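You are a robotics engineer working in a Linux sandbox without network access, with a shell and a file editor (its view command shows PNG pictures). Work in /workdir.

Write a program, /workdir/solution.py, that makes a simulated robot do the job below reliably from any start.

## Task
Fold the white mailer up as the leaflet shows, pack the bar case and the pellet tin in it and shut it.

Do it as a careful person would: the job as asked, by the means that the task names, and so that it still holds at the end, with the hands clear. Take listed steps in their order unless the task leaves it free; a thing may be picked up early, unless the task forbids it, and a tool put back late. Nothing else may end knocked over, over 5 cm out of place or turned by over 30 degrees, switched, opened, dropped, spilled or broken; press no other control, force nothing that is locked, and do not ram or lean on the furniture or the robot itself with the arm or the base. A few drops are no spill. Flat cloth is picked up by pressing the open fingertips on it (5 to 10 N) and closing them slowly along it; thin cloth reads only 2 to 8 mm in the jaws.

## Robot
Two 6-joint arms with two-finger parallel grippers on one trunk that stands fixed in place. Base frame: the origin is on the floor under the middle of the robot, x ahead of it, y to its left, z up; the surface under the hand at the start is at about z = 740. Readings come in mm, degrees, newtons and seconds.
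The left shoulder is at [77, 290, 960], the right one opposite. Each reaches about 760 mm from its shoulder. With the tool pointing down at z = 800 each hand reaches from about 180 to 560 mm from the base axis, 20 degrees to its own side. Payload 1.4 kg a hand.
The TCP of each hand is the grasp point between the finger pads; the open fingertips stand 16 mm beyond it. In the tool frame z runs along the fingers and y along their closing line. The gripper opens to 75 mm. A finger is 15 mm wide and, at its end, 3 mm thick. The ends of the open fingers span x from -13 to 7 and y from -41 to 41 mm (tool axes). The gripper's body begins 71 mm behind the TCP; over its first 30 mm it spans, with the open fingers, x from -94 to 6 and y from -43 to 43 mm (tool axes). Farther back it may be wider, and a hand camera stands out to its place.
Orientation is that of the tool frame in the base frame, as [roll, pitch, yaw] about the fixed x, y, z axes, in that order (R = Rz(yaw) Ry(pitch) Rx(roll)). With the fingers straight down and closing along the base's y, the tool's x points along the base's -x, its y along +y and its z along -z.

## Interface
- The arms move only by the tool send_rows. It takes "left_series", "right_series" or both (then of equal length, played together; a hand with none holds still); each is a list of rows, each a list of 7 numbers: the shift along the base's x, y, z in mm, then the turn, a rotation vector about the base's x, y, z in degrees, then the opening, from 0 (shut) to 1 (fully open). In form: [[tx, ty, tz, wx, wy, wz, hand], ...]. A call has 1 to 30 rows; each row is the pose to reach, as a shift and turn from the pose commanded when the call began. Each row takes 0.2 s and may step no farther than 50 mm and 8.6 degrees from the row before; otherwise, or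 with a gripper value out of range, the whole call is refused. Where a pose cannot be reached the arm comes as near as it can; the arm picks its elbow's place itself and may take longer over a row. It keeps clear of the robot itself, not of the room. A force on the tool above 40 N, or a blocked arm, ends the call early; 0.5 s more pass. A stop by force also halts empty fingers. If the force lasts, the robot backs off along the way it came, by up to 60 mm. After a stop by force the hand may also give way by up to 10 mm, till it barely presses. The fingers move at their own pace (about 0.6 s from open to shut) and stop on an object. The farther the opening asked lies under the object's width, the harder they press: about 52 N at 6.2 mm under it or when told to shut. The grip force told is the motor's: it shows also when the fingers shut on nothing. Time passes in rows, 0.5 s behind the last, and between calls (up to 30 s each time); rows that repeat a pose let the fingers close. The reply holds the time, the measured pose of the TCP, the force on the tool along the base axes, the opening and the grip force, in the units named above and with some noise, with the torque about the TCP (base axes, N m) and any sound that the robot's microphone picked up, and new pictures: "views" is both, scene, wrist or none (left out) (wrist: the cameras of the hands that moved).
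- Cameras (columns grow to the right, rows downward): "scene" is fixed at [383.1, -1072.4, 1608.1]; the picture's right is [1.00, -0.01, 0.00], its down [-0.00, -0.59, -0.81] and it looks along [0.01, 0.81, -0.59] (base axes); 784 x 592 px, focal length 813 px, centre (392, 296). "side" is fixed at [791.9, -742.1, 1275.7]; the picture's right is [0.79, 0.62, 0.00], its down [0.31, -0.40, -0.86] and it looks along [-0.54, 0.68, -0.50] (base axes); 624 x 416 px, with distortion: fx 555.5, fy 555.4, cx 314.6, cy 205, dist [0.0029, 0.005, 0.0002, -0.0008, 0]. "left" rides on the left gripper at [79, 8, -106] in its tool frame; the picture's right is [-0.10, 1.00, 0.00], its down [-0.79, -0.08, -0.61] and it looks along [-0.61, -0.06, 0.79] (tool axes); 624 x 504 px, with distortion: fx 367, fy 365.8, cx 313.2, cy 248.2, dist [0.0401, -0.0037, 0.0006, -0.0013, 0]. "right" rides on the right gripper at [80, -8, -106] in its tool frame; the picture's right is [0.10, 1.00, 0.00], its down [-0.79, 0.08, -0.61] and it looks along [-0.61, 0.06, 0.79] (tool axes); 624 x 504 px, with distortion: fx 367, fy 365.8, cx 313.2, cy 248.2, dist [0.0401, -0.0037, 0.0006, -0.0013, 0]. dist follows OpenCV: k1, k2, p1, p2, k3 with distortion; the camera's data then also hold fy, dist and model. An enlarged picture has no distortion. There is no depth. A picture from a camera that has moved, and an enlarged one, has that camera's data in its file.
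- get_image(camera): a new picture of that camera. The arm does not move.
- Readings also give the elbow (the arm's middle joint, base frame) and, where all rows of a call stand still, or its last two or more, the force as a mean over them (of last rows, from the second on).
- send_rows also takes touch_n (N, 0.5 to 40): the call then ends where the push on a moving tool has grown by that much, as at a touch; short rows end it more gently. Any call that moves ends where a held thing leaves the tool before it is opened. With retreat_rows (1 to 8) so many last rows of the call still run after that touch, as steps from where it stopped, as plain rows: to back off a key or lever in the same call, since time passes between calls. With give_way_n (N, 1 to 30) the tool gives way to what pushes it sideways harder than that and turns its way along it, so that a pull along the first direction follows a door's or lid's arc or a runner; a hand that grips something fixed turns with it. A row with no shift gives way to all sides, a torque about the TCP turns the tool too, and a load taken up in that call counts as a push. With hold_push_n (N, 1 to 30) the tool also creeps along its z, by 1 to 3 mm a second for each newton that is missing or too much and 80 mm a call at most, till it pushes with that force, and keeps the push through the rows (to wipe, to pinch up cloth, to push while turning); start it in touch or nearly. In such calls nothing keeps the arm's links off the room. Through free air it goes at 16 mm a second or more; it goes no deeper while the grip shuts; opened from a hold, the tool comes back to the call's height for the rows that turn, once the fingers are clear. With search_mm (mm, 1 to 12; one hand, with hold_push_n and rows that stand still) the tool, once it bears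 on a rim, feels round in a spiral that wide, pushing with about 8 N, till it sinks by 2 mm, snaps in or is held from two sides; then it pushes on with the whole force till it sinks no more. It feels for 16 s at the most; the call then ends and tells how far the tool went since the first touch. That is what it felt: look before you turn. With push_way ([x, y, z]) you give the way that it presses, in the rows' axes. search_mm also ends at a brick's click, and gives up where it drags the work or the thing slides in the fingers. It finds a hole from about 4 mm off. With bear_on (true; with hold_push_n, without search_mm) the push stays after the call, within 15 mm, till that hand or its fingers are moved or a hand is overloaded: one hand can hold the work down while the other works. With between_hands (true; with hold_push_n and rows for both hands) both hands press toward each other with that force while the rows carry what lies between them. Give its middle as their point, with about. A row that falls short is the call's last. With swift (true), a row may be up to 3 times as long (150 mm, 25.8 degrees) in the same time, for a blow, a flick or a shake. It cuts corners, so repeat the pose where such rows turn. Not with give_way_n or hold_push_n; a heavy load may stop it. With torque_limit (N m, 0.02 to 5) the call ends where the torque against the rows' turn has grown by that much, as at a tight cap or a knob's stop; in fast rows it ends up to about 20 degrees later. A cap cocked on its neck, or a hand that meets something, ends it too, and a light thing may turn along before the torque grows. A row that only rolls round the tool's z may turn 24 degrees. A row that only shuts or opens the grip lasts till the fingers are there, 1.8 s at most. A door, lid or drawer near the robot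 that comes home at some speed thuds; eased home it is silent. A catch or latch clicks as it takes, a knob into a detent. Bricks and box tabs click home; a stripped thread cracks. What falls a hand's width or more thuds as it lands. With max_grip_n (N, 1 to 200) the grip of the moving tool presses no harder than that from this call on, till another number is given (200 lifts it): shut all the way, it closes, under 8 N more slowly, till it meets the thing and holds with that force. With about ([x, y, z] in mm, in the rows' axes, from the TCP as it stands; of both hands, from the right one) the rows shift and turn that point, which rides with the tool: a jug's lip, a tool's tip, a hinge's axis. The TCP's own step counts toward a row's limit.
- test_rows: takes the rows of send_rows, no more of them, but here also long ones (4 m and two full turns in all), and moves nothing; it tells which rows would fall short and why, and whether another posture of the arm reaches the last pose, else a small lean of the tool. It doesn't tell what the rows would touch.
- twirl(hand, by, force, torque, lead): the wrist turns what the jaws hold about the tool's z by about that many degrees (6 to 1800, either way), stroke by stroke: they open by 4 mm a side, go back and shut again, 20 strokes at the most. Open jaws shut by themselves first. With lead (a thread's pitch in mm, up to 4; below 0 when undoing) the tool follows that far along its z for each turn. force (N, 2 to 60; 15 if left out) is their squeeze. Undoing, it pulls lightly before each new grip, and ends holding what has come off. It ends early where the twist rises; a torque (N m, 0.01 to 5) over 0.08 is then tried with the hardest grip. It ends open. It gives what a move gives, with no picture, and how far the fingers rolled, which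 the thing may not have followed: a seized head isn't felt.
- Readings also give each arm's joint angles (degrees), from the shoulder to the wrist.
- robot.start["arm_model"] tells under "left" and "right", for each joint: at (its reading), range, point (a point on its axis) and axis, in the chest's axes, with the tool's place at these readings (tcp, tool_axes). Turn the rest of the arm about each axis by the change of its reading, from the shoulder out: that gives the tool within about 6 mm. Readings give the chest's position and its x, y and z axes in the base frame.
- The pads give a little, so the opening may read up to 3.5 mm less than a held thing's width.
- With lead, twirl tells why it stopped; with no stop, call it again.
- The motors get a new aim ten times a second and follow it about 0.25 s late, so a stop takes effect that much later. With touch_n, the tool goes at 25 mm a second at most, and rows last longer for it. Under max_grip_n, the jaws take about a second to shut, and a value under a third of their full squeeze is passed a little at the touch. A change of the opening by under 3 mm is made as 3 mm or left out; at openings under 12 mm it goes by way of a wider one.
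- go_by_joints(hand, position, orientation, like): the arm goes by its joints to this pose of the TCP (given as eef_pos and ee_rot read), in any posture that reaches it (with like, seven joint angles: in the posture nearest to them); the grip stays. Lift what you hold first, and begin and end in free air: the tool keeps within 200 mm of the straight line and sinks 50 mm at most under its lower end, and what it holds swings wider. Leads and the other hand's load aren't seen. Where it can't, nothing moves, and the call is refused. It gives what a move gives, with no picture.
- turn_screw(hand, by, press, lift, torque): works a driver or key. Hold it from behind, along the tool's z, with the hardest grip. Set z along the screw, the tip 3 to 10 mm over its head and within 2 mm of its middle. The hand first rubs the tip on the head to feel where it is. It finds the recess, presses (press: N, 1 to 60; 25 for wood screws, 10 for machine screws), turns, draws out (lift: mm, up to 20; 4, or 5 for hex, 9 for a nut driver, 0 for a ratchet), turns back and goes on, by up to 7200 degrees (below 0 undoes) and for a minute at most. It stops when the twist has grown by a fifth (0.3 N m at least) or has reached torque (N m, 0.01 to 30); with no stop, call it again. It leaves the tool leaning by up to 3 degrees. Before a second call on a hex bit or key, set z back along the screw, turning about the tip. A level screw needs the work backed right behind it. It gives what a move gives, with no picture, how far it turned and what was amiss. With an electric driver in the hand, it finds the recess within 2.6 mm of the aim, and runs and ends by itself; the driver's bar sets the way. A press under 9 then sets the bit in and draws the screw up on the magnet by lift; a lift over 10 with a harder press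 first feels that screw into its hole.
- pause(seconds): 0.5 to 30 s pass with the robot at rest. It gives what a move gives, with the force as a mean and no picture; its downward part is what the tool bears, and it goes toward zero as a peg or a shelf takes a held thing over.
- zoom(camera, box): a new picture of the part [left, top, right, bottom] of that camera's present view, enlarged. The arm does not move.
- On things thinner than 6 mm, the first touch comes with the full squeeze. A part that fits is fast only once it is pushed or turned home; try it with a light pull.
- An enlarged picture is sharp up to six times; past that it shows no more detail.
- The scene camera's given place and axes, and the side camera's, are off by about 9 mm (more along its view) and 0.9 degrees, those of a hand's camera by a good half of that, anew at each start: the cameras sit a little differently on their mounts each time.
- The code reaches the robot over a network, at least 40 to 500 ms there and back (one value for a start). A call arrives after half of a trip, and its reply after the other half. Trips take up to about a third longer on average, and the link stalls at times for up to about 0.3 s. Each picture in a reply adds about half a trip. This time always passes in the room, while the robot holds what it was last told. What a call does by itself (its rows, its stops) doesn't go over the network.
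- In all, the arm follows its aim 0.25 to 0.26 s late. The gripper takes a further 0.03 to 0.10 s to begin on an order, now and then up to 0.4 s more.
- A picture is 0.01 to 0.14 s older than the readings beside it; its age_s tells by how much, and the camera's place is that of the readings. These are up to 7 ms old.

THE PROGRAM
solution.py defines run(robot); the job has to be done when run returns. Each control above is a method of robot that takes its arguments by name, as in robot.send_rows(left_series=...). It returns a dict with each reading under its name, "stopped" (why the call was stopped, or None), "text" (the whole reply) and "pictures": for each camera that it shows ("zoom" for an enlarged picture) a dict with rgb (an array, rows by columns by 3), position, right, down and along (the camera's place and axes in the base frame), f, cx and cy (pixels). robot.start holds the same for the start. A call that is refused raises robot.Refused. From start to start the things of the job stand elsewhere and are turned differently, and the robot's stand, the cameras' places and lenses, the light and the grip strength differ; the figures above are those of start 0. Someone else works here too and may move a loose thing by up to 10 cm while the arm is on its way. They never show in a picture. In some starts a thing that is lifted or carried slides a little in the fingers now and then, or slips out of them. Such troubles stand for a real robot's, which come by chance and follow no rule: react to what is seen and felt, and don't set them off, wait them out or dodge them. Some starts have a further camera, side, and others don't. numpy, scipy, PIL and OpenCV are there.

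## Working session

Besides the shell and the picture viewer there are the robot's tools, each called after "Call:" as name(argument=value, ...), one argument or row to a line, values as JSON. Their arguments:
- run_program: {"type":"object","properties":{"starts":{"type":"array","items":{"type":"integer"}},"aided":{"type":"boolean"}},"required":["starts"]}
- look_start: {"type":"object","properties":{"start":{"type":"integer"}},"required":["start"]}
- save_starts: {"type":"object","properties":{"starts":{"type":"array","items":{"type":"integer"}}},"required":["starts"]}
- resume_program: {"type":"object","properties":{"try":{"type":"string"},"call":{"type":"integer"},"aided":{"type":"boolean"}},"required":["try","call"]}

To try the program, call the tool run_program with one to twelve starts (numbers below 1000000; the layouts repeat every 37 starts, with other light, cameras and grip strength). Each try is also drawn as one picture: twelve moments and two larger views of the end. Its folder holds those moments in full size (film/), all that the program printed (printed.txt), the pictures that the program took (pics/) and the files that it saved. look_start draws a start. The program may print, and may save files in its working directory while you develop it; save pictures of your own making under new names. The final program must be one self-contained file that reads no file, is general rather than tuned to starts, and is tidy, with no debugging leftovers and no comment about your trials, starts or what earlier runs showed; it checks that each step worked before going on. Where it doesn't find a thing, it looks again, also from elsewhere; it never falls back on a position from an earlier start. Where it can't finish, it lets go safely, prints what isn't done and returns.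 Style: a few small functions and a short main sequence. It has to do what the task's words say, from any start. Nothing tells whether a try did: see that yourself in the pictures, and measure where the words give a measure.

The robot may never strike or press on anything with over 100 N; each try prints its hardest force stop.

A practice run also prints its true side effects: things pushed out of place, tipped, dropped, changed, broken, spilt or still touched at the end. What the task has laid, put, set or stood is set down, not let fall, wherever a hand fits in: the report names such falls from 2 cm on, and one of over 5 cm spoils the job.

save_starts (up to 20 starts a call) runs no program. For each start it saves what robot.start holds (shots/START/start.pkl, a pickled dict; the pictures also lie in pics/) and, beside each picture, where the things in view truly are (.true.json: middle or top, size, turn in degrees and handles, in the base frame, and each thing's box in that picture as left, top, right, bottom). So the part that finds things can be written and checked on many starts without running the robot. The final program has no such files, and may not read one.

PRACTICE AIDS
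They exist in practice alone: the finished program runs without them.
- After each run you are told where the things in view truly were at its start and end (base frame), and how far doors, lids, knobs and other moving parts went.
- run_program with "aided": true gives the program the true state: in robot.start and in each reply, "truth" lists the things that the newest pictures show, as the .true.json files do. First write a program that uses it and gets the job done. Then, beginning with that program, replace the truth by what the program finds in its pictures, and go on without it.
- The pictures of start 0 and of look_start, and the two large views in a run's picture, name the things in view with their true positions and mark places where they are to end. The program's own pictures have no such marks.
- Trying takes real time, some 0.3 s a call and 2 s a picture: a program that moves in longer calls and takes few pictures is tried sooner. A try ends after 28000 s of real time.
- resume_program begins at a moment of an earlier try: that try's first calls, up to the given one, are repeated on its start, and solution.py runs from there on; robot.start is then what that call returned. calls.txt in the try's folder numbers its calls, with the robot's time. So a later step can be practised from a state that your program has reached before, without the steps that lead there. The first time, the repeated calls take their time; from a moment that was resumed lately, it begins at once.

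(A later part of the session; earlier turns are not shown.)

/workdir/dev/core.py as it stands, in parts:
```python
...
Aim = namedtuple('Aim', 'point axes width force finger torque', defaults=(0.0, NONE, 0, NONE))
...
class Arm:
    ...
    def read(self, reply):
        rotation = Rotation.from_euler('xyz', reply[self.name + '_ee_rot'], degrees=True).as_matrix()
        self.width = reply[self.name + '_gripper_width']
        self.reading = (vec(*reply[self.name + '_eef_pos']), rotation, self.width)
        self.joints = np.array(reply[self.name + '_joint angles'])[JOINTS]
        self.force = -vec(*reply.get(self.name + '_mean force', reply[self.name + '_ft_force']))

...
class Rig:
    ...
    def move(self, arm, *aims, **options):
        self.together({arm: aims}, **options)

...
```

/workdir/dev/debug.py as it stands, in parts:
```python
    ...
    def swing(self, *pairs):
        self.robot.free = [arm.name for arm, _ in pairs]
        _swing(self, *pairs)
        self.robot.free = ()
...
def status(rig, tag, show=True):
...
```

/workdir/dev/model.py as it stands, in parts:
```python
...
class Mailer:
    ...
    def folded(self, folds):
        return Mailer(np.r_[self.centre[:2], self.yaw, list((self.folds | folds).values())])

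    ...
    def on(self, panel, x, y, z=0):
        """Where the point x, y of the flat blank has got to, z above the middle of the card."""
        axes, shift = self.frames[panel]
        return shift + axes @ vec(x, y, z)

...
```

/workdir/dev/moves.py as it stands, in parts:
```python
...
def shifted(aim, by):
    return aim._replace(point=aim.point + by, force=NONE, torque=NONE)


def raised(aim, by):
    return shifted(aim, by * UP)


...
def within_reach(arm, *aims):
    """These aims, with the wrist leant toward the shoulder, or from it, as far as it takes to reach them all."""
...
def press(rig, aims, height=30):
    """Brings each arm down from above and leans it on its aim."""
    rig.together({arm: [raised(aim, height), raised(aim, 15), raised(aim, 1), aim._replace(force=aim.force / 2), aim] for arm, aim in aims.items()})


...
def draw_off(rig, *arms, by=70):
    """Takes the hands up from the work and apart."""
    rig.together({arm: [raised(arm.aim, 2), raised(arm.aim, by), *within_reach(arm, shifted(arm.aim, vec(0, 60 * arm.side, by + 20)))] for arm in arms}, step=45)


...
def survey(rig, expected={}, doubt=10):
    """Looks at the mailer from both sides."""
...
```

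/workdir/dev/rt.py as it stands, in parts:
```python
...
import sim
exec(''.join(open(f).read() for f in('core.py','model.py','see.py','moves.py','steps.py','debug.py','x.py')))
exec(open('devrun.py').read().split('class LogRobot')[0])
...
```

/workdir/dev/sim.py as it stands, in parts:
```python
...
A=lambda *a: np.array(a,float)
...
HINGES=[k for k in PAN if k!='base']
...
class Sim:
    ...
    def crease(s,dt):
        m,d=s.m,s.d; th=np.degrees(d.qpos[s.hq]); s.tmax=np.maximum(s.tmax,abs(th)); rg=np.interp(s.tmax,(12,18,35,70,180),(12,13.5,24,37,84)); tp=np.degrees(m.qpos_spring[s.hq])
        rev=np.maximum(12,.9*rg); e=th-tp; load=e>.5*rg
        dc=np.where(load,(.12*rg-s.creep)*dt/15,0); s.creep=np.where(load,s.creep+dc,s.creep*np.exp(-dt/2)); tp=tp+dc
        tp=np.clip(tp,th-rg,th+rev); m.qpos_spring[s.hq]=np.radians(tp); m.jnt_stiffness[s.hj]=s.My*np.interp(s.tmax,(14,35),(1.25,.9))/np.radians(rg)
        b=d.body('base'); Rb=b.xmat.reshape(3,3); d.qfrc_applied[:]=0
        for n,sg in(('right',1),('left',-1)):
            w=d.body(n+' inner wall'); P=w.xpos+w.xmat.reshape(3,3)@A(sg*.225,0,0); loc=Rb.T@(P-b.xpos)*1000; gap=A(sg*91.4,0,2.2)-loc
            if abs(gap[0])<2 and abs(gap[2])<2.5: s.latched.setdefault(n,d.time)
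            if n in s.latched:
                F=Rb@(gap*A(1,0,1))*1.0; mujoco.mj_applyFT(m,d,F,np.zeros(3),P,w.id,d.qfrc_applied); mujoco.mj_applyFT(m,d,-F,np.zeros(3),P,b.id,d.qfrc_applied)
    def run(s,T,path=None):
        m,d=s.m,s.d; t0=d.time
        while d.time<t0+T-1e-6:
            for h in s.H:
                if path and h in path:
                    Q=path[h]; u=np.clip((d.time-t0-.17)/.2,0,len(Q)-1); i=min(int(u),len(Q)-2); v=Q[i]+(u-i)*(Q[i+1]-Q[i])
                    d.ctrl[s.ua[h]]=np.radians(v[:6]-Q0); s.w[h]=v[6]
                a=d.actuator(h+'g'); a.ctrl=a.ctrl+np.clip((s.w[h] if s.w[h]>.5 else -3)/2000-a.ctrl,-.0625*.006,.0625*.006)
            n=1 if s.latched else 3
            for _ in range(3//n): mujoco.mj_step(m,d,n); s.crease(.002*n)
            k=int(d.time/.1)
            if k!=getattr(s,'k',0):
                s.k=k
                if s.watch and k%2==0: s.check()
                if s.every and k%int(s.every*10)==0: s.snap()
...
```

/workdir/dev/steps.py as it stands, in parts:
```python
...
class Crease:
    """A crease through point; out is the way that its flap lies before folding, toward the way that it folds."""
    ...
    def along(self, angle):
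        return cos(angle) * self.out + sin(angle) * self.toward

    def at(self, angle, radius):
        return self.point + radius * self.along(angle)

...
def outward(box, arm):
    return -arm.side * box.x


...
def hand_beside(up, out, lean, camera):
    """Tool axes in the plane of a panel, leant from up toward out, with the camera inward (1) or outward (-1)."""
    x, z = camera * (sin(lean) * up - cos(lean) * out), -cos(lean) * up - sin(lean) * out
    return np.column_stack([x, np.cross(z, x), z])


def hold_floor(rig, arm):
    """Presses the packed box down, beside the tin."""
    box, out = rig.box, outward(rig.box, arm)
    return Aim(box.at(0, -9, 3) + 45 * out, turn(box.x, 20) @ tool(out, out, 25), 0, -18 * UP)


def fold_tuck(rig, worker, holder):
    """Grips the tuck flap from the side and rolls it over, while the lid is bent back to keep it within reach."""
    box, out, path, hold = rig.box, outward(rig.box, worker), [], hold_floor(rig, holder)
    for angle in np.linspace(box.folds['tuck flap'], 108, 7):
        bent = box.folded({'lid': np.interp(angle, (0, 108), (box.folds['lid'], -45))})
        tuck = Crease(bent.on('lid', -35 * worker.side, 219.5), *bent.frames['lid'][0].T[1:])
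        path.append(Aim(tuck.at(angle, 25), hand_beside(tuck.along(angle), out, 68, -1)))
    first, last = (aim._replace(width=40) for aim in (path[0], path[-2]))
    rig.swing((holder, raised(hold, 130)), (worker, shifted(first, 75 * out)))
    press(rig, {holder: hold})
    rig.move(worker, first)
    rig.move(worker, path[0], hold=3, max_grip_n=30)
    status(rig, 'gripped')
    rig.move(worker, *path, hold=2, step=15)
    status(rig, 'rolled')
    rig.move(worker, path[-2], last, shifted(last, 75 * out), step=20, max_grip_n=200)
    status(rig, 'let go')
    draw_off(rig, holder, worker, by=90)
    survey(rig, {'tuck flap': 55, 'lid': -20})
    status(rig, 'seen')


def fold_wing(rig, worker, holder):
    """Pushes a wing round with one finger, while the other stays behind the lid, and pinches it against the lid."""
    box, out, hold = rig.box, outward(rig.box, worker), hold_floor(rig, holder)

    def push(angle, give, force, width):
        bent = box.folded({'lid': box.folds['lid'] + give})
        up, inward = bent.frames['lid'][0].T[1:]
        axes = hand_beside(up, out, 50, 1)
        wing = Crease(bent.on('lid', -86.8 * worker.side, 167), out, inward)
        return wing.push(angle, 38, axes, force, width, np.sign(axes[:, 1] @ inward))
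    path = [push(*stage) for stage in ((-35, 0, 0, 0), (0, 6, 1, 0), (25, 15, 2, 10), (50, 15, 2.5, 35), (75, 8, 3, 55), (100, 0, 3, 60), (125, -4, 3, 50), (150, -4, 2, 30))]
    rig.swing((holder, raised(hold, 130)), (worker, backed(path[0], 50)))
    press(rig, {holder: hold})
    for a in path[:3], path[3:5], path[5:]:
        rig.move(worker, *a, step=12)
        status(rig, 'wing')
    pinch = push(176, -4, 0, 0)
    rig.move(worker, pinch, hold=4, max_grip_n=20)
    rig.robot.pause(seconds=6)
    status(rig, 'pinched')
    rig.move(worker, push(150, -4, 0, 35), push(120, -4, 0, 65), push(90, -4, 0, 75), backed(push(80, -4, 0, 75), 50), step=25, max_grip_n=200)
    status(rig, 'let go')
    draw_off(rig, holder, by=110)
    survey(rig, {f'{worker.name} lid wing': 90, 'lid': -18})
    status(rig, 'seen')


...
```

```bash
cd /workdir/dev; export OMP_NUM_THREADS=1; python3 - <<'E'
s=open('sim.py').read()
a=s.index("                F=Rb@(gap*A(1,0,1))*1.0"); b=s.index("    def run(s,T")
s=s[:a]+"""                for part in('outer wall','wall top','inner wall'):
                    i=HINGES.index(n+' '+part); m.qpos_spring[s.hq[i]]=np.radians(89.7); m.jnt_stiffness[s.hj[i]]=min(6,.3+3*(d.time-s.latched[n]))
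"""+s[b:]
s=s.replace("n=1 if s.latched else 3","n=3")
open('sim.py','w').write(s)
E
FOLD=$(cat seq.txt)
(python3 rt.py 390,-40,2 A "$FOLD" > /tmp/A.txt 2>&1 &) ; time python3 rt.py 360,35,177 B "$FOLD" > /tmp/B.txt 2>&1; sleep 3; for f in A B; do grep -E "SWING|hands|SHORT|platform|FAILED|Error" /tmp/$f.txt | sed -E 's/^([a-z ]+).*(F [-0-9,]+( w[0-9]+)?)/\1/' | cut -c1-150; tail -12 /tmp/$f.txt | cut -c1-170; done
```

```text
fetched SWING left finger 0 x bar case
fetched SWING right finger 0 x pellet tin
FAILED the right hand cannot reach [ 484. -107.  915.]
bar case [380. 479. -80.] [380.  479.  -80.1]:
fetched: @b0,8,86,-1 | L 0,6,82 e 0,-3,-3 F 3,3,2 w43 SWING left finger 0 x bar case
laid: @b-2,6,10,-1 | L 0,6,6 e 0,-3,-1 F -1,-0,-1 w54
before: | L -1,-32,6 e -1,-2,-2 F -1,-1,-1
shoved: at355,1,-89 @b-1,29,10,-2 | L 1,-20,8 e 1,-4,0 F 2,5,-1 w43
seen: box 355,1,-89 FW81 BW85 lid-25 RFE80 RBE81 ROW87 RWT95 RIW92 LFE80 LBE81 LOW87 LWT95 LIW92 |
pellet tin [ 378. -478.    0.] [ 377. -477.    0.]:
fetched: @p-0,-13,87 | R -1,-18,83 e -1,-2,-2 F -3,3,1 w52 SWING right finger 0 x pellet tin
in: at359,1,-89 @b-1,31,10,0 @p2,-16,11 | R 2,-18,8 e 2,-4,-2 F -2,4,-0 w52
laid: @p2,-16,10 | R -1,-16,6 e -1,-2,-1 F 1,1,-1 w66
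seen: box 359,2,-89 FW82 BW85 lid-25 RFE80 RBE81 ROW86 RWT95 RIW92 LFE80 LBE81 LOW87 LWT95 LIW92 |
FAILED the right hand cannot reach [ 484. -107.  915.]
fetched SWING left finger 0 x bar case
fetched SWING right finger 0 x pellet tin
FAILED the right hand cannot reach [ 482. -106.  916.]
bar case [380. 479. -80.] [380.  479.  -80.1]:
fetched: @b0,8,86,0 | L 0,6,82 e 0,-3,-3 F 3,3,2 w43 SWING left finger 0 x bar case
laid: @b-2,6,10,0 | L 0,6,6 e 0,-3,-1 F -1,-0,-1 w54
before: | L -1,-32,6 e -1,-2,-2 F -1,-2,-1
shoved: @b-2,30,10,-2 | L 1,-20,8 e 1,-4,0 F 2,5,-1 w43
seen: box 356,3,270 FW82 BW85 lid-24 RFE80 RBE81 ROW87 RWT95 RIW91 LFE80 LBE81 LOW87 LWT95 LIW91 |
pellet tin [ 378. -478.    0.] [ 377. -477.    0.]:
fetched: @p-0,-12,87 | R -1,-18,83 e -1,-2,-2 F -3,3,1 w52 SWING right finger 0 x pellet tin
in: at360,3,-90 @b-2,31,10,0 @p2,-16,11 | R 1,-18,8 e 1,-4,-2 F -3,4,-0 w52
laid: @p2,-16,10 | R -1,-16,6 e -1,-2,-1 F 1,1,-1 w66
seen: box 360,3,270 FW82 BW85 lid-23 RFE80 RBE81 ROW86 RWT95 RIW91 LFE80 LBE81 LOW87 LWT96 LIW91 |
FAILED the right hand cannot reach [ 482. -106.  916.]
real	1m13.929s
user	1m11.754s
sys	0m0.128s
```

```bash
cd /workdir/dev; export OMP_NUM_THREADS=1; python3 - <<'E'
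s=open('steps.py').read()
a=s.index("def fold_tuck"); b=s.index("def fold_wing")
s=s[:a]+'''def fold_tuck(rig, worker, holder):
    """Grips the tuck flap from the side and rolls it over, while the lid is bent back to keep the hand within its range."""
    box, out, hold = rig.box, outward(rig.box, worker), hold_floor(rig, holder)

    def grip(angle, lid):
        bent = box.folded({'lid': lid + 90 - box.folds['back wall']})
        tuck = Crease(bent.on('lid', -35 * worker.side, 219.5), *bent.frames['lid'][0].T[1:])
        return Aim(tuck.at(angle, 25), hand_beside(tuck.along(angle), out, 68, -1))
    path = [grip(angle, -15 - 0.3 * angle) for angle in np.linspace(box.folds['tuck flap'], 108, 7)]
    first, last = path[0]._replace(point=box.on('tuck flap', -35 * worker.side, 245), width=65), path[-2]._replace(width=40)
    beside, first = within_reach(worker, shifted(first, 75 * out), first)
    rig.swing((holder, raised(hold, 130)), (worker, beside))
    press(rig, {holder: hold})
    rig.move(worker, first, path[0]._replace(width=30), step=20)
    rig.move(worker, path[0], hold=3, max_grip_n=30)
    status(rig, 'gripped')
    rig.move(worker, *path, hold=2, step=15)
    status(rig, 'rolled')
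    rig.move(worker, path[-2], last, shifted(last, 75 * out), step=20, max_grip_n=200)
    status(rig, 'let go')
    draw_off(rig, holder, worker, by=90)
    survey(rig, {'tuck flap': 55, 'lid': -20})
    status(rig, 'seen')


'''+s[b:]
open('steps.py','w').write(s)
E
FOLD='fold_tuck(rig,R,L); fold_wing(rig,R,L); fold_wing(rig,L,R); shut_lid(rig,R)'
(python3 rt.py A A2 "$FOLD" > /tmp/A.txt 2>&1 &) ; time python3 rt.py B B2 "$FOLD" > /tmp/B.txt 2>&1; sleep 3; cut -c1-170 /tmp/A.txt; tail -3 /tmp/B.txt | cut -c1-170
```

```text
gripped: box 359,2,-89 FW82 BW85 lid-25 RFE80 RBE81 ROW86 RWT95 RIW92 LFE80 LBE81 LOW87 LWT95 LIW92 | at359,1,-89 FW84 BW90 lid-17 TF3 RFE90 RBE90 ROW90 RWT90 RIW90 LFE90
rolled: at360,2,-89 BW84 lid-42 TF108 @p3,-17,10 | R 34,110,147 e -1,-4,1 F -3,0,-4 w3
let go: lid-24 TF55 @p2,-17,10 | R 111,111,157 e 1,1,0 F 1,-3,2 w40
merits [416, 423]:
seen: box 361,2,-89 FW81 BW85 lid-24 TF54 RFE80 RBE81 ROW86 RWT96 RIW91 LFE80 LBE81 LOW87 LWT95 LIW91 |
FAILED the right hand cannot reach [ 485. -150.  865.]
merits [413, 417]: lid-22
seen: box 362,4,271 FW82 BW85 lid-23 TF55 RFE79 RBE81 ROW87 RWT96 RIW91 LFE80 LBE81 LOW87 LWT96 LIW91 |
FAILED the right hand cannot reach [ 484. -149.  865.]
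real	0m7.691s
user	0m7.422s
sys	0m0.084s
```

```bash
cd /workdir/dev; ls -la; wc -l *.py; cat core.py
```

```text
total 240
drwxr-xr-x 3 agent agent  4096 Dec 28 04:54 .
drwxr-xr-x 9 agent agent  4096 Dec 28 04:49 ..
-rw-r--r-- 1 agent agent  4395 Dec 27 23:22 base.py
-rw-r--r-- 1 agent agent  9867 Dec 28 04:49 core.py
-rw-r--r-- 1 agent agent  2658 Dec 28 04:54 debug.py
-rw-r--r-- 1 agent agent  2280 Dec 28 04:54 devrun.py
-rw-r--r-- 1 agent agent  2352 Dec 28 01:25 errfit.py
-rw-r--r-- 1 agent agent  4240 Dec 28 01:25 flat.py
-rw-r--r-- 1 agent agent  1446 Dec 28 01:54 fr.py
-rw-r--r-- 1 agent agent  1348 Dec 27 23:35 kin.py
-rw-r--r-- 1 agent agent   483 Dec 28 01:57 lay.py
-rw-r--r-- 1 agent agent   459 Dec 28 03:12 lg.py
-rw-r--r-- 1 agent agent   789 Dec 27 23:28 logrobot.py
-rw-r--r-- 1 agent agent   749 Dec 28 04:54 mk.py
-rwxr-xr-x 1 agent agent   105 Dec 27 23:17 mk.sh
-rw-r--r-- 1 agent agent  5696 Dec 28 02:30 model.py
-rw-r--r-- 1 agent agent   479 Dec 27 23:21 mont.py
-rw-r--r-- 1 agent agent 11281 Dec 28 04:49 moves.py
drwxr-xr-x 2 agent agent  4096 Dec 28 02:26 old
-rw-r--r-- 1 agent agent  1842 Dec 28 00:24 rect.py
-rw-r--r-- 1 agent agent  1214 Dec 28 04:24 rt.py
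-rw-r--r-- 1 agent agent 13771 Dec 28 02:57 see.py
-rw-r--r-- 1 agent agent   221 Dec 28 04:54 seq.txt
-rw-r--r-- 1 agent agent 19430 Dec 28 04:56 sim.py
-rw-r--r-- 1 agent agent 19592 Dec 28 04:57 steps.py
-rw-r--r-- 1 agent agent   443 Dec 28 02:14 t1.py
-rw-r--r-- 1 agent agent   371 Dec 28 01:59 t2.py
-rw-r--r-- 1 agent agent   197 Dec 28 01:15 t3.py
-rw-r--r-- 1 agent agent   741 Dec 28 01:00 t4.py
-rw-r--r-- 1 agent agent   670 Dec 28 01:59 t5.py
-rw-r--r-- 1 agent agent   953 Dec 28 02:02 t6.py
-rw-r--r-- 1 agent agent   471 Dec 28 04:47 t7.py
-rw-r--r-- 1 agent agent  1619 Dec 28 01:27 tips.py
-rw-r--r-- 1 agent agent   922 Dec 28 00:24 top.py
-rw-r--r-- 1 agent agent  1572 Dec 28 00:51 truthsee.py
-rw-r--r-- 1 agent agent   889 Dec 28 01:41 v1.py
-rw-r--r-- 1 agent agent  2162 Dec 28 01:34 v2.py
-rw-r--r-- 1 agent agent  1873 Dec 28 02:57 vt.py
-rw-r--r-- 1 agent agent     1 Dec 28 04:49 x.py
-rw-r--r-- 1 agent agent    97 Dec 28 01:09 x1.py
-rw-r--r-- 1 agent agent  1920 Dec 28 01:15 x2.py
-rw-r--r-- 1 agent agent   454 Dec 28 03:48 x3.py
    81 base.py
   222 core.py
    64 debug.py
    69 devrun.py
    36 errfit.py
    57 flat.py
    26 fr.py
    27 kin.py
    11 lay.py
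     6 lg.py
    22 logrobot.py
     8 mk.py
   114 model.py
    10 mont.py
   248 moves.py
    24 rect.py
    21 rt.py
   224 see.py
   229 sim.py
   382 steps.py
     7 t1.py
     8 t2.py
     5 t3.py
    18 t4.py
    12 t5.py
    15 t6.py
     7 t7.py
    23 tips.py
    16 top.py
    49 truthsee.py
    12 v1.py
    30 v2.py
    27 vt.py
     1 x.py
     7 x1.py
    35 x2.py
     7 x3.py
  2160 total
"""Folds a roll-end mailer from its flat blank, packs the bar case and the pellet tin, and shuts it."""
from collections import namedtuple
from copy import deepcopy

import cv2
import numpy as np
from scipy.spatial.transform import Rotation

TABLE = 740.0
UP, NONE = np.array([0.0, 0.0, 1.0]), np.zeros(3)
COMPLIANCE = np.array([0.8, 0.77, 0.75, 5.2, 6.0, 6.0])  # of the joints, degrees per N m
FRICTION = np.array([0.2, 0.36, 0.35, 0.3, 0.3, 0.25])  # by so many degrees a joint trails its command
JOINTS = [0, 1, 3, 4, 5, 6]  # the readings list one more joint, which is fixed


class Failed(Exception):
    """A step of the job could not be done."""


# ---------------------------------------------------------------- geometry

def vec(*values):
    return np.array(values, float)


def unit(v):
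    return np.asarray(v, float) / np.linalg.norm(v)


def cos(degrees):
    return np.cos(np.radians(degrees))


def sin(degrees):
    return np.sin(np.radians(degrees))


def turn(axis, degrees):
    x, y, z = unit(axis)
    k = np.array([[0, -z, y], [z, 0, -x], [-y, x, 0]])
    return np.eye(3) + sin(degrees) * k + (1 - cos(degrees)) * k @ k


def rotvec(matrix):
    return np.degrees(Rotation.from_matrix(matrix).as_rotvec())


def from_rotvec(degrees):
    return Rotation.from_rotvec(np.radians(degrees)).as_matrix()


def heading(degrees):
    return vec(cos(degrees), sin(degrees), 0)


def tool(camera, lean=None, tilt=0):
    """Fingers down with the camera on the given side, then the wrist leant over by tilt toward lean."""
    x = unit(camera)
    upright = np.column_stack([x, np.cross(-UP, x), -UP])
    return turn(np.cross(UP, lean), tilt) @ upright if tilt else upright


# ---------------------------------------------------------------- arms

# The end of a finger (+1 or -1 along the tool's y; 0 is midway between them) at point, pushing with force.
Aim = namedtuple('Aim', 'point axes width force finger torque', defaults=(0.0, NONE, 0, NONE))


def fingertip(width, finger):
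    return vec(0, finger * (width / 2 + 1), 16)


class Arm:
    def __init__(self, name, start):
        model, chest = start['arm_model'][name], vec(*start['chest position'])
        self.name = name
        self.side = 1 if name == 'left' else -1
        self.zero, self.limits = np.array(model['at'])[JOINTS], np.array(model['range'])[JOINTS]
        self.pivots = np.array(model['point'])[JOINTS] + chest
        self.axes = np.array(model['axis'])[JOINTS]
        self.tcp, self.tool_axes = model['tcp'] + chest, np.array(model['tool_axes']).T
        self.offsets = np.zeros(6)  # true joint angles less their readings
        self.read(start)
        self.command = self.reading
        self.aim, self.wanted, self.travel = Aim(self.tip(), *self.reading[1:]), self.joints, np.zeros(6)

    def read(self, reply):
        rotation = Rotation.from_euler('xyz', reply[self.name + '_ee_rot'], degrees=True).as_matrix()
        self.width = reply[self.name + '_gripper_width']
        self.reading = (vec(*reply[self.name + '_eef_pos']), rotation, self.width)
        self.joints = np.array(reply[self.name + '_joint angles'])[JOINTS]
        self.force = -vec(*reply.get(self.name + '_mean force', reply[self.name + '_ft_force']))

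    def tip(self, finger=0):
        position, rotation, _ = self.forward(self.joints + self.offsets)
        return position + rotation @ fingertip(self.width, finger)

    def forward(self, joints):
        """The TCP, the tool's axes and the Jacobian (mm and radians) at these joint angles."""
        rotation, shift, pivots, axes = np.eye(3), np.zeros(3), [], []
        for pivot, axis, angle in zip(self.pivots, self.axes, joints - self.zero):
            pivots.append(rotation @ pivot + shift)
            axes.append(rotation @ axis)
            rotation = rotation @ turn(axis, angle)
            shift = pivots[-1] - rotation @ pivot
        position = rotation @ self.tcp + shift
        jacobian = np.vstack([np.cross(axes, position - pivots).T, np.transpose(axes)])
        return position, rotation @ self.tool_axes, jacobian

    def solve(self, position, rotation):
        """Joint angles, wrist up, that come nearest to this pose, and by how many mm they miss it."""
        reach = position - self.pivots[0]
        joints = vec(-self.side * np.degrees(np.arctan2(reach[1], reach[0])), 35, 105, 50, 90, 0)
        scale = vec(1, 1, 1, 200, 200, 200)
        for _ in range(60):
            at, axes, jacobian = self.forward(joints)
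            error = np.r_[position - at, np.radians(rotvec(rotation @ axes.T))] * scale
            if np.linalg.norm(error) < 0.02:
                break
            jacobian = jacobian * scale[:, None]
            step = np.degrees(np.linalg.solve(jacobian.T @ jacobian + 4 * np.eye(6), jacobian.T @ error))
            joints = np.clip(joints + step * min(1, 30 / abs(step).max()), *self.limits.T)
        return joints, np.linalg.norm(error)

    def reaches(self, aim):
        """Whether the arm gets to this aim with something to spare, its camera clear of the table and the robot's platform."""
        position = aim.point - aim.axes @ fingertip(aim.width, aim.finger)
        joints, miss = self.solve(position + 12 * unit(position - self.pivots[1]), aim.axes)
        x, _, z = position + aim.axes @ vec(102, 8 * self.side, -108)
        return miss < 0.5 and (abs(joints[:, None] - self.limits) > 5).all() and z > TABLE + 25 and (x > 150 or z > 930)

    def lead_to(self, aim):
        """Joint angles to command for the next aim: the soft joints must be led past it, for its force and their friction."""
        offset = aim.axes @ fingertip(aim.width, aim.finger)
        joints, miss = self.solve(aim.point - offset, aim.axes)
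        if miss > 5:
            raise Failed(f'the {self.name} hand cannot reach {np.round(aim.point)}')
        torque = self.forward(joints)[2].T @ np.r_[aim.force, np.cross(offset, aim.force) + aim.torque] / 1000
        self.aim, self.wanted, self.travel = aim, joints, np.clip(self.travel + (joints - self.wanted) / 0.2, -1, 1)
        return joints - self.offsets + torque * COMPLIANCE + self.travel * FRICTION

    def pose(self, joints):
        return (*self.forward(joints)[:2], self.aim.width)


def pose_gap(a, b):
    return np.linalg.norm(b[0] - a[0]), np.linalg.norm(rotvec(b[1] @ a[1].T)), abs(b[2] - a[2])


def between(a, b, share):
    rotation = from_rotvec(share * rotvec(b[1] @ a[1].T)) @ a[1]
    return a[0] + share * (b[0] - a[0]), rotation, a[2] + share * (b[2] - a[2])


class Rig:
    """Both arms, moved through lists of aims."""

    def __init__(self, robot):
        self.robot = robot
        self.arms = self.left, self.right = Arm('left', robot.start), Arm('right', robot.start)
        self.belief, self.parked, self.clicks = Belief(), {}, 0

    @property
    def box(self):
        return Mailer(self.belief.values)

    def note(self, reply):
        self.left.read(reply)
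        self.right.read(reply)
        self.clicks += (reply.get('heard') or '').count('click')
        return reply

    def play(self, poses, hold=0, **options):
        """Sends each arm its list of poses, one a row."""
        count = max(map(len, poses.values())) + hold
        poses = {arm: rows + rows[-1:] * (count - len(rows)) for arm, rows in poses.items()}
        for first in range(0, count, 30):
            series = {arm.name + '_series': [
                [*map(float, p - arm.command[0]), *map(float, rotvec(r @ arm.command[1].T)), float(w / 75)]
                for p, r, w in rows[first:first + 30]] for arm, rows in poses.items()}
            reply = self.note(self.robot.send_rows(**series, **options))
            for arm, rows in poses.items():
                arm.command = rows[first:first + 30][-1]
                if reply['stopped']:
                    arm.command = (*arm.reading[:2], arm.command[2])
            if reply['stopped']:
                raise Failed('a move was stopped: ' + str(reply['stopped']))

    def together(self, aims, step=30, **options):
        """Takes each arm along straight lines through its aims, in steps of at most this many mm."""
        rows = {arm: [arm.command] for arm in aims}
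        for stage in zip(*aims.values()):
            legs = {arm: (rows[arm][-1], arm.pose(arm.lead_to(aim))) for arm, aim in zip(aims, stage)}
            count = max(1, *(int(np.ceil(np.divide(pose_gap(*leg), (step, 8, 25)).max())) for leg in legs.values()))
            for arm, leg in legs.items():
                rows[arm] += [between(*leg, (i + 1) / count) for i in range(count)]
        self.play({arm: poses[1:] for arm, poses in rows.items()}, **options)

    def move(self, arm, *aims, **options):
        self.together({arm: aims}, **options)

    def swing_rows(self, arm, aim):
        """Rows through free air that turn every joint evenly, so that none meets its limit on the way."""
        first, last = arm.solve(*arm.command[:2])[0], arm.lead_to(aim)
        fine = [arm.pose(first + s * (last - first)) for s in np.linspace(0, 1, 121)]
        floor = min(fine[0][0][2], fine[-1][0][2])
        fine = [(vec(p[0], p[1], max(p[2], floor)), r, w) for p, r, w in fine]
        rows = [arm.command]
        for pose, following in zip(fine, fine[1:]):
            shift, angle, _ = pose_gap(rows[-1], following)
            if shift > 48 or angle > 8.4:
                rows.append(pose)
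        return rows[1:] + fine[-1:]

    def swing(self, *pairs):
        """Takes each (arm, aim) through free air, all at once."""
        self.play({arm: self.swing_rows(arm, aim) for arm, aim in pairs}, hold=1)
        for arm, _ in pairs:
            shift, angle, _ = pose_gap(arm.command, arm.reading)
            if shift > 15 or angle > 5:
                print('short', arm.name, shift, angle)
                arm.command = (*arm.reading[:2], arm.command[2])
```

```bash
cd /workdir/dev; cat model.py; cat see.py
```

```text
# ---------------------------------------------------------------- the mailer

def mirrored(points, x=1, y=1):
    return [(px * x, py * y) for px, py in points]


def both_halves(points, x=1, y=1):
    return points + mirrored(points, x, y)[::-1]


def panel_table():
    """Name: parent, a point of the crease, the way out from it, outline. Flat blank, mm, x to the right, y to the lid."""
    notch = [(11 * cos(a), 11 * sin(a) - 115) for a in (0, 35, 70)]
    tuck = [(57.5 + 25 * cos(a), 250 + 25 * sin(a)) for a in (0, 22, 45, 68, 90)]
    ear = [(95, 57.5), (141, 57.5), (145, 61.5), (145, 97.5), (120, 111.5), (95, 113)]
    wing = [(86.8, 118.5), (97, 120.5), (110, 127.5), (122, 138.5), (139, 162.5), (139, 195.5), (86.8, 213.5)]
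    inner = [(166.1, 51.5), (225, 48.7), (225, 38.5), (228, 37), (228, 20), (225, 18.5)]
    table = {'base': (None, (0, 0), (1, 0), both_halves([(98.2, -54), (98.2, 54)], x=-1)),
             'front wall': ('base', (0, -54), (0, -1), both_halves([(95, -54), (95, -115)] + notch, x=-1)),
             'back wall': ('base', (0, 54), (0, 1), both_halves([(95, 54), (95, 115)], x=-1)),
             'lid': ('back wall', (0, 115), (0, 1), both_halves([(86.8, 115), (86.8, 219.5)], x=-1)),
             'tuck flap': ('lid', (0, 219.5), (0, 1), both_halves([(82.5, 219.5)] + tuck, x=-1))}
    for side, s in ('right', 1), ('left', -1):
        for name, parent, y, outline in (
                ('front ear', 'front wall', -85, mirrored(ear, y=-1)), ('back ear', 'back wall', 85, ear),
                ('lid wing', 'lid', 166, wing), ('outer wall', 'base', 0, both_halves([(98.2, 55.5), (159.3, 55.5)], y=-1)),
                ('wall top', side + ' outer wall', 0, both_halves([(159.3, 52), (166.1, 52)], y=-1)),
                ('inner wall', side + ' wall top', 0, both_halves(inner, y=-1))):
            table[f'{side} {name}'] = (parent, (outline[0][0] * s, y), (s, 0), mirrored(outline, x=s))
    return table


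HALF_CARD = 1.5
PANELS = panel_table()
SLOTS = [mirrored([(89.5, 17), (92.8, 17), (92.8, 40), (89.5, 40)], x, y) for x in (1, -1) for y in (1, -1)]
HINGES = list(PANELS)[1:]
CORNERS = [mirrored(pair, x) for x in (1, -1) for pair in (  # inner corners of the blank that face each other
    [(91, 221), (-152, -62)], [(152, 62), (-152, -62)], [(91, 221), (0, -109)])]


def panel_map():
    """The flat blank as a picture of panel numbers, two pixels a mm."""
    numbers = np.full((1200, 1200), 255, np.uint8)
    for number, outline in [*enumerate(panel[3] for panel in PANELS.values()), *((255, slot) for slot in SLOTS)]:
        cv2.fillPoly(numbers, [np.int32(np.round(2 * np.array(outline) + 600))], number)
    return numbers


def panel_at(points):
    columns, rows = np.clip(np.round(2 * points[..., :2] + 600), 0, 1199).astype(int).T
    return PANEL_MAP[rows, columns].T


def edge_points():
    """Points along all edges of the panels: the panel's number, the point, the way out, and whether it is a cut edge."""
    found = []
    outlines = [(number, panel[3], 1) for number, panel in enumerate(PANELS.values())] + [(0, slot, -1) for slot in SLOTS]
    for number, outline, way in outlines:
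        corners = np.array([(*corner, 0) for corner in outline])
        way *= np.sign(cv2.contourArea(np.float32(outline), True))
        for a, b in zip(corners, np.roll(corners, -1, 0)):
            count = max(1, int(np.linalg.norm(b - a) / 4))
            found += [(number, a + (b - a) * (i + 0.5) / count, way * unit(np.cross(b - a, UP))) for i in range(count)]
    numbers, points, outward = map(np.array, zip(*found))
    return numbers, points, outward, panel_at(points + outward) == 255


def lineage(name):
    return [name] + lineage(PANELS[name][0]) if name else []


PANEL_MAP = panel_map()
EDGES = edge_points()
MOVES_WITH = np.array([[hinge in lineage(name) for hinge in HINGES] for name in PANELS])


class Mailer:
    """The mailer with its base at x, y and yaw, and its creases folded by these angles."""

    def __init__(self, values):
        self.centre, self.yaw = vec(values[0], values[1], TABLE), values[2]
        self.axes = turn(UP, self.yaw)
        self.x, self.y = self.axes.T[:2]
        self.folds = dict(zip(HINGES, values[3:]))
        self.frames, self.hinges = {'base': (self.axes, self.at(0, 0, HALF_CARD))}, []
        for name, angle in self.folds.items():
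            parent, crease, out, _ = PANELS[name]
            axes, shift = self.frames[parent]
            crease, axis = vec(*crease, 0), vec(out[1], -out[0], 0)
            own = axes @ turn(axis, angle)
            self.frames[name] = own, shift + (axes - own) @ crease
            self.hinges.append((shift + axes @ crease, axes @ axis))

    def folded(self, folds):
        return Mailer(np.r_[self.centre[:2], self.yaw, list((self.folds | folds).values())])

    def at(self, x, y, z=0):
        return self.centre + self.axes @ vec(x, y, z)

    def on(self, panel, x, y, z=0):
        """Where the point x, y of the flat blank has got to, z above the middle of the card."""
        axes, shift = self.frames[panel]
        return shift + axes @ vec(x, y, z)

    def cover(self, eye, points):
        """How far the first panel on each line of sight lies in front of its point (very negative: there is none)."""
        axes, shifts = map(np.array, zip(*self.frames.values()))
        start = np.einsum('kij,ki->kj', axes, eye - shifts)[:, None]
        way = (points - eye) @ axes
        share = -start[..., 2] / (way[..., 2] + 1e-9)
        hit = (panel_at(start + share[..., None] * way) == np.arange(len(axes))[:, None]) & (share > 0)
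        return np.where(hit, 1 - share, -9).max(0) * np.linalg.norm(points - eye, axis=1)


# ---------------------------------------------------------------- seeing

def sample(image, pixels):
    if pixels.size == 0:
        return pixels[..., 0]
    return cv2.remap(image, np.float32(pixels), None, cv2.INTER_LINEAR)


class View:
    """A picture, sorted into white card, wooden table and black robot, and the camera that took it."""

    def __init__(self, picture, arm=None):
        self.lens, self.arm = picture, arm
        self.eye, self.axes = vec(*picture['position']), np.transpose([picture[k] for k in ('right', 'down', 'along')])
        self.given = self.eye, self.axes
        self.rgb = cv2.GaussianBlur(np.float32(picture['rgb']), (0, 0), 0.8) + 1
        red, blue = self.rgb[..., 0], self.rgb[..., 2]
        self.light, self.pale = np.log(blue), np.log(blue / red)
        self.card = np.float32((blue > 0.77 * red) & (red > 70))
        self.wood = np.float32((blue < 0.73 * red) & (red > 70))
        self.blue = np.float32((blue > 1.5 * red) & (blue > 45))
        dark = cv2.morphologyEx(np.float32((self.rgb.max(2) < 70) & (red < blue + 13)), cv2.MORPH_OPEN, np.ones((11, 11)))
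        self.clear = 1 - cv2.dilate(dark, np.ones((7, 7)))

    def project(self, points):
        local = (points - self.eye) @ self.axes
        x, y = (np.clip(local[..., i] / np.maximum(local[..., 2], 1), -1.5, 1.5) for i in (0, 1))
        k1, k2, p1, p2, k3 = np.zeros(5) if self.lens.get('dist') is None else self.lens['dist']
        r = x * x + y * y
        radial = 1 + k1 * r + k2 * r ** 2 + k3 * r ** 3
        x, y = x * radial + 2 * p1 * x * y + p2 * (r + 2 * x * x), y * radial + p1 * (r + 2 * y * y) + 2 * p2 * x * y
        return np.stack([self.lens['f'] * x + self.lens['cx'], self.lens.get('fy', self.lens['f']) * y + self.lens['cy']], -1)

    def gradient(self, points, directions):
        """How many pixels each point moves along its direction in the picture for a mm along x, y and z."""
        return np.column_stack([((self.project(points + e) - self.project(points - e)) * directions).sum(1) / 2 for e in np.eye(3)])

    def from_above(self, image, centre, cells, cell, height=0):
        """The image laid on a level square grid round centre; rows go along y and columns along x."""
        x, y = np.meshgrid(*[np.arange(-cells, cells + 1.0) * cell] * 2)
        return sample(image, self.project(np.dstack([x + centre[0], y + centre[1], 0 * x + TABLE + height])))

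    def edges(self, box, wanted=None):
        """Points of the mailer where bright card should give way to something darker, with their pixels and ways out."""
        panels, points, out, cut = (column if wanted is None else column[wanted[EDGES[0]]] for column in EDGES)
        axes, shifts = (np.array(part)[panels] for part in zip(*box.frames.values()))
        points, out = shifts + np.einsum('nij,nj->ni', axes, points), np.einsum('nij,nj->ni', axes, out)
        distance = np.linalg.norm(self.eye - points, axis=1)
        sight = (self.eye - points) / distance[:, None]
        facing, end_on = (axes[..., 2] * sight).sum(1), (out * sight).sum(1)
        face = np.sign(facing)[:, None] * axes[..., 2]
        points, across = points + HALF_CARD * face, out * abs(facing)[:, None] - face * end_on[:, None]
        pixels = self.project(points)
        normals = (self.project(points + np.cross(out, face)) - pixels) @ [[0, 1], [-1, 0]]
        normals *= np.sign(((self.project(points + across) - pixels) * normals).sum(1))[:, None]
        normals /= np.linalg.norm(normals, axis=1)[:, None] + 1e-9
        cut = cut & (2 * HALF_CARD * end_on * self.lens['f'] / distance > 1.5)
        outline = (abs(facing) > 0.2) & (box.cover(self.eye, points + 5 * across) < -999)
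        use = (cut | outline) & (sample(self.clear, pixels[None])[0] > 0.99) & (box.cover(self.eye, points + 0.5 * (face + out)) < 0)
        return panels[use], points[use], pixels[use], normals[use]

    def nearest_edges(self, pixels, normals, reach):
        """For each pixel, how far along its normal the card ends, and whether it does end within reach."""
        steps = np.arange(-reach - 0.5, reach + 0.6, 0.5)
        starts = [pixels + along * normals @ [[0, 1], [-1, 0]] for along in (-2.5, 0, 2.5)]
        line = lambda image, by: sum(sample(image, start[:, None] + (steps + by)[:, None] * normals[:, None]) for start in starts) / 3
        drop = np.maximum(line(self.light, -1) - line(self.light, 1), 1.3 * (line(self.pale, -1) - line(self.pale, 1)))
        on_card = np.clip(1 + 3 * (line(self.pale, -2) + 0.26), 0, 1)
        score = np.minimum(drop, 0.5 + drop / 9) * on_card * line(self.clear, 3) * np.exp(-0.5 * (steps / reach) ** 2)
        rows, best = np.arange(len(pixels)), score[:, 1:-1].argmax(1) + 1
        before, peak, after = (drop[rows, best + i] for i in (-1, 0, 1))
        return steps[best] + 0.25 * np.clip((after - before) / (2 * peak - before - after + 1e-6), -2, 2), score[rows, best] > 0.1

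    def fingertips(self, guesses):
        """The pixels of the ends of the dark fingers, which point up in a hand's picture."""
        found = []
        for column, row in guesses.astype(int) - 36:
            window = cv2.resize(self.rgb[row:row + 84, column:column + 72, 0], None, fx=4, fy=4, interpolation=cv2.INTER_CUBIC)
            count, parts = cv2.connectedComponents(np.uint8(window < np.percentile(window, (5, 70)).mean()))
            rows, columns = np.nonzero(parts == 1 + np.bincount(parts[-1], minlength=count + 1)[1:].argmax())
            if len(rows) == 0 or rows.min() == 0:
                return np.full((2, 2), np.nan)
            found.append((column + columns[rows < rows.min() + 14].mean() / 4 - 0.4, row + rows.min() / 4 - 0.4))
        return np.array(found)


def match_shape(view, evidence, centre, height, solids, yaws, reach, cell):
    """Slides and turns a shape, given as convex solids about centre, over a view of the level at this height.
    Gives the x, y and yaw where the evidence is for it inside and against it just outside, and how well it fits."""
    origin, best = vec(centre[0], centre[1], TABLE), (-np.inf, None)
    cells, slack = int(max(np.linalg.norm(solid, axis=1).max() for solid in solids) * 1.2 / cell) + 8, int(reach / cell)
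    evidence = view.from_above(evidence, centre, cells + slack, cell, height)
    for yaw in yaws:
        shape, band = np.zeros((2 * cells + 1,) * 2, np.float32), np.ones((11, 11))
        for solid in solids:
            rays = origin + solid @ turn(UP, yaw).T - view.eye
            shadow = view.eye - origin + rays * (TABLE + height - view.eye[2]) / np.minimum(rays[:, 2:], -10)
            cv2.fillConvexPoly(shape, cv2.convexHull(np.int32(16 * (shadow[:, :2] / cell + cells))), 1, shift=4)
        shape = 2 * shape - cv2.dilate(shape, band) - 0.7 * cv2.erode(shape, band)
        _, score, _, found = cv2.minMaxLoc(cv2.matchTemplate(evidence, shape, cv2.TM_CCORR) / abs(shape).sum())
        if score > best[0]:
            best = score, np.r_[origin[:2] + (np.array(found) - slack) * cell, yaw]
    return best


def match_mailer(view, values, turns, reach):
    box = Mailer(np.r_[0, 0, 0, values[3:]])
    panels = [np.array([box.on(name, *corner) - box.centre for corner in panel[3]]) for name, panel in PANELS.items()]
    return match_shape(view, view.card - view.wood, values, 0, panels, values[2] + turns, reach, 4)


class Belief:
    """What the hands' pictures have shown so far. A Kalman filter over the mailer's place and folds and, for each arm,
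    its joint offsets, the error in its camera's mount and the camera's wobble in the present picture."""

    PLACE, BOX = np.arange(3), np.arange(3 + len(HINGES))
    ARM = {'left': len(BOX) + np.arange(18).reshape(3, 6), 'right': len(BOX) + np.arange(18, 36).reshape(3, 6)}

    def __init__(self):
        arm = np.repeat([1.2, 2.5, 4, 0.5, 1, 1], 3)
        self.spread = np.diag(np.r_[np.full(len(self.BOX), 0.1), arm, arm] ** 2)
        self.values = np.zeros(len(self.spread))

    def forget(self, indices, values, doubt):
        self.values[indices] = values
        self.spread[indices], self.spread[:, indices] = 0, 0
        self.spread[indices, indices] = np.square(doubt)

    def place_camera(self, view):
        """Puts the camera of a hand's view where it is believed to be; gives the hand's TCP, axes and Jacobian."""
        arm, (eye, camera) = view.arm, view.given
        arm.offsets, mount, wobble = self.values[self.ARM[arm.name]]
        read_at, read_axes, _ = arm.forward(arm.joints)
        at, axes, jacobian = arm.forward(arm.joints + arm.offsets)
        view.axes = axes @ read_axes.T @ camera @ from_rotvec((mount + wobble)[3:])
        view.eye = at + axes @ read_axes.T @ (eye + camera @ (mount + wobble)[:3] - read_at)
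        return at, axes, jacobian

    def slopes(self, view, points, directions, panels=None):
        """How each point's pixel moves along its direction with each value. Points without panels ride with the hand."""
        joints, mount, wobble = self.ARM[view.arm.name]
        gradients, slopes = view.gradient(points, directions), np.zeros((len(points), len(self.values)))
        about = lambda pivot: np.radians(np.cross(points - pivot, gradients))
        slopes[:, mount] = -np.hstack([gradients @ view.axes, about(view.eye) @ view.axes])
        if panels is not None:
            (tcp, _, jacobian), box = self.place_camera(view), Mailer(self.values)
            folds = np.column_stack([about(pivot) @ axis for pivot, axis in box.hinges]) * MOVES_WITH[panels]
            slopes[:, self.BOX] = np.hstack([gradients[:, :2], about(box.centre)[:, 2:], folds])
            slopes[:, joints] = -np.radians(gradients) @ jacobian[:3] - about(tcp) @ jacobian[3:]
            slopes[:, wobble] = slopes[:, mount]
        return slopes

    def begin(self, view):
        """Takes up a new view, and learns how the camera sits on the hand from the ends of the open fingers."""
        self.forget(self.ARM[view.arm.name][2], 0, np.repeat([0.5, 0.12], 3))
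        tcp, axes, _ = self.place_camera(view)
        tips = np.array([tcp + axes @ vec(7, way * (view.arm.width / 2 + 2), 16) for way in (-1, 1)])
        misses = view.fingertips(view.project(tips)) - view.project(tips)
        if abs(misses[0] - misses[1]).max() < 20 and np.linalg.norm(misses) < 4 + 30 * self.spread[(self.ARM[view.arm.name][1, 2],) * 2] ** 0.5:
            slopes = self.slopes(view, np.repeat(tips, 2, 0), np.tile(np.eye(2), (2, 1))) / 1.5
            self.spread = np.linalg.inv(np.linalg.inv(self.spread) + slopes.T @ slopes)
            self.values += self.spread @ slopes.T @ misses.ravel() / 1.5
        self.place_camera(view)

    def update(self, views, guess, reaches):
        """Fits all values to the edges in these views, from this guess at the mailer's, looking ever less far for them."""
        prior, certainty = self.values.copy(), np.linalg.inv(self.spread)
        self.values[self.BOX] = guess
        for reach in reaches:
            information, pull, scale = certainty.copy(), certainty @ (prior - self.values), max(1.5, reach / 2)
            for view in views:
                self.place_camera(view)
                panels, points, pixels, normals = view.edges(Mailer(self.values))
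                misses, found = view.nearest_edges(pixels, normals, reach)
                weights = found / (1 + (misses / scale) ** 2) ** 2 / (1.5 * scale) ** 2
                slopes = self.slopes(view, points, normals, panels)
                information += slopes.T * weights @ slopes
                pull += slopes.T @ (weights * misses)
            self.values += np.linalg.solve(information, pull)
        self.spread = np.linalg.inv(information)
        for view in views:
            self.place_camera(view)


def support(views, values, reach=2, wanted=None):
    """For each panel, how many edge points the views should show and how many of them they do show."""
    box, counts = Mailer(values), np.zeros((2, len(PANELS)))
    for view in views:
        panels, _, pixels, normals = view.edges(box, wanted)
        counts += [np.bincount(panels, weights, len(PANELS)) for weights in (None, view.nearest_edges(pixels, normals, reach)[1])]
    return counts


def merit(views, values, reach=2, wanted=None):
    sought, met = support(views, values, reach, wanted).sum(1)
    return met - 0.4 * sought


def scan_folds(views, values, indices):
    """The values with each of these folds, one after another, at the angle that the views bear out best."""
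    values = values.copy()
    for index in indices:
        usual, angles, scores = values[index], np.arange(-22, 130, 4), []
        for values[index] in angles:
            scores.append(merit(views, values, 3, MOVES_WITH[:, index - 3]) - 0.08 * abs(values[index] - usual))
        values[index] = angles[np.argmax(scores)]
    return values


Item = namedtuple('Item', 'name width solid turns colour')
CASE = Item('bar case', 43, np.array([(x, y, z) for x in (-63, 63) for y in (-21.5, 21.5) for z in (0, 17)]), np.arange(-90, 90, 3), 'blue')
TIN = Item('pellet tin', 52, np.array([26 * heading(a) + 17 * UP for a in range(0, 360, 10)]), np.zeros(1), 'card')


def match_item(view, item, centre, reach, box):
    """The x, y and yaw at which a view shows the item, or None. The mailer is blotted out."""
    evidence = getattr(view, item.colour) - view.wood
    for name, panel in PANELS.items():
        cv2.fillPoly(evidence, [np.int32(view.project(np.array([box.on(name, *corner) for corner in panel[3]])))], 0)
    score, place = match_shape(view, evidence, centre, 17, [item.solid], item.turns, reach, 3)
    if score > (0.45 if item is CASE else 0.6):
        return match_shape(view, evidence, place, 17, [item.solid], place[2] + item.turns[::6] / 20, 8, 1)[1]
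```

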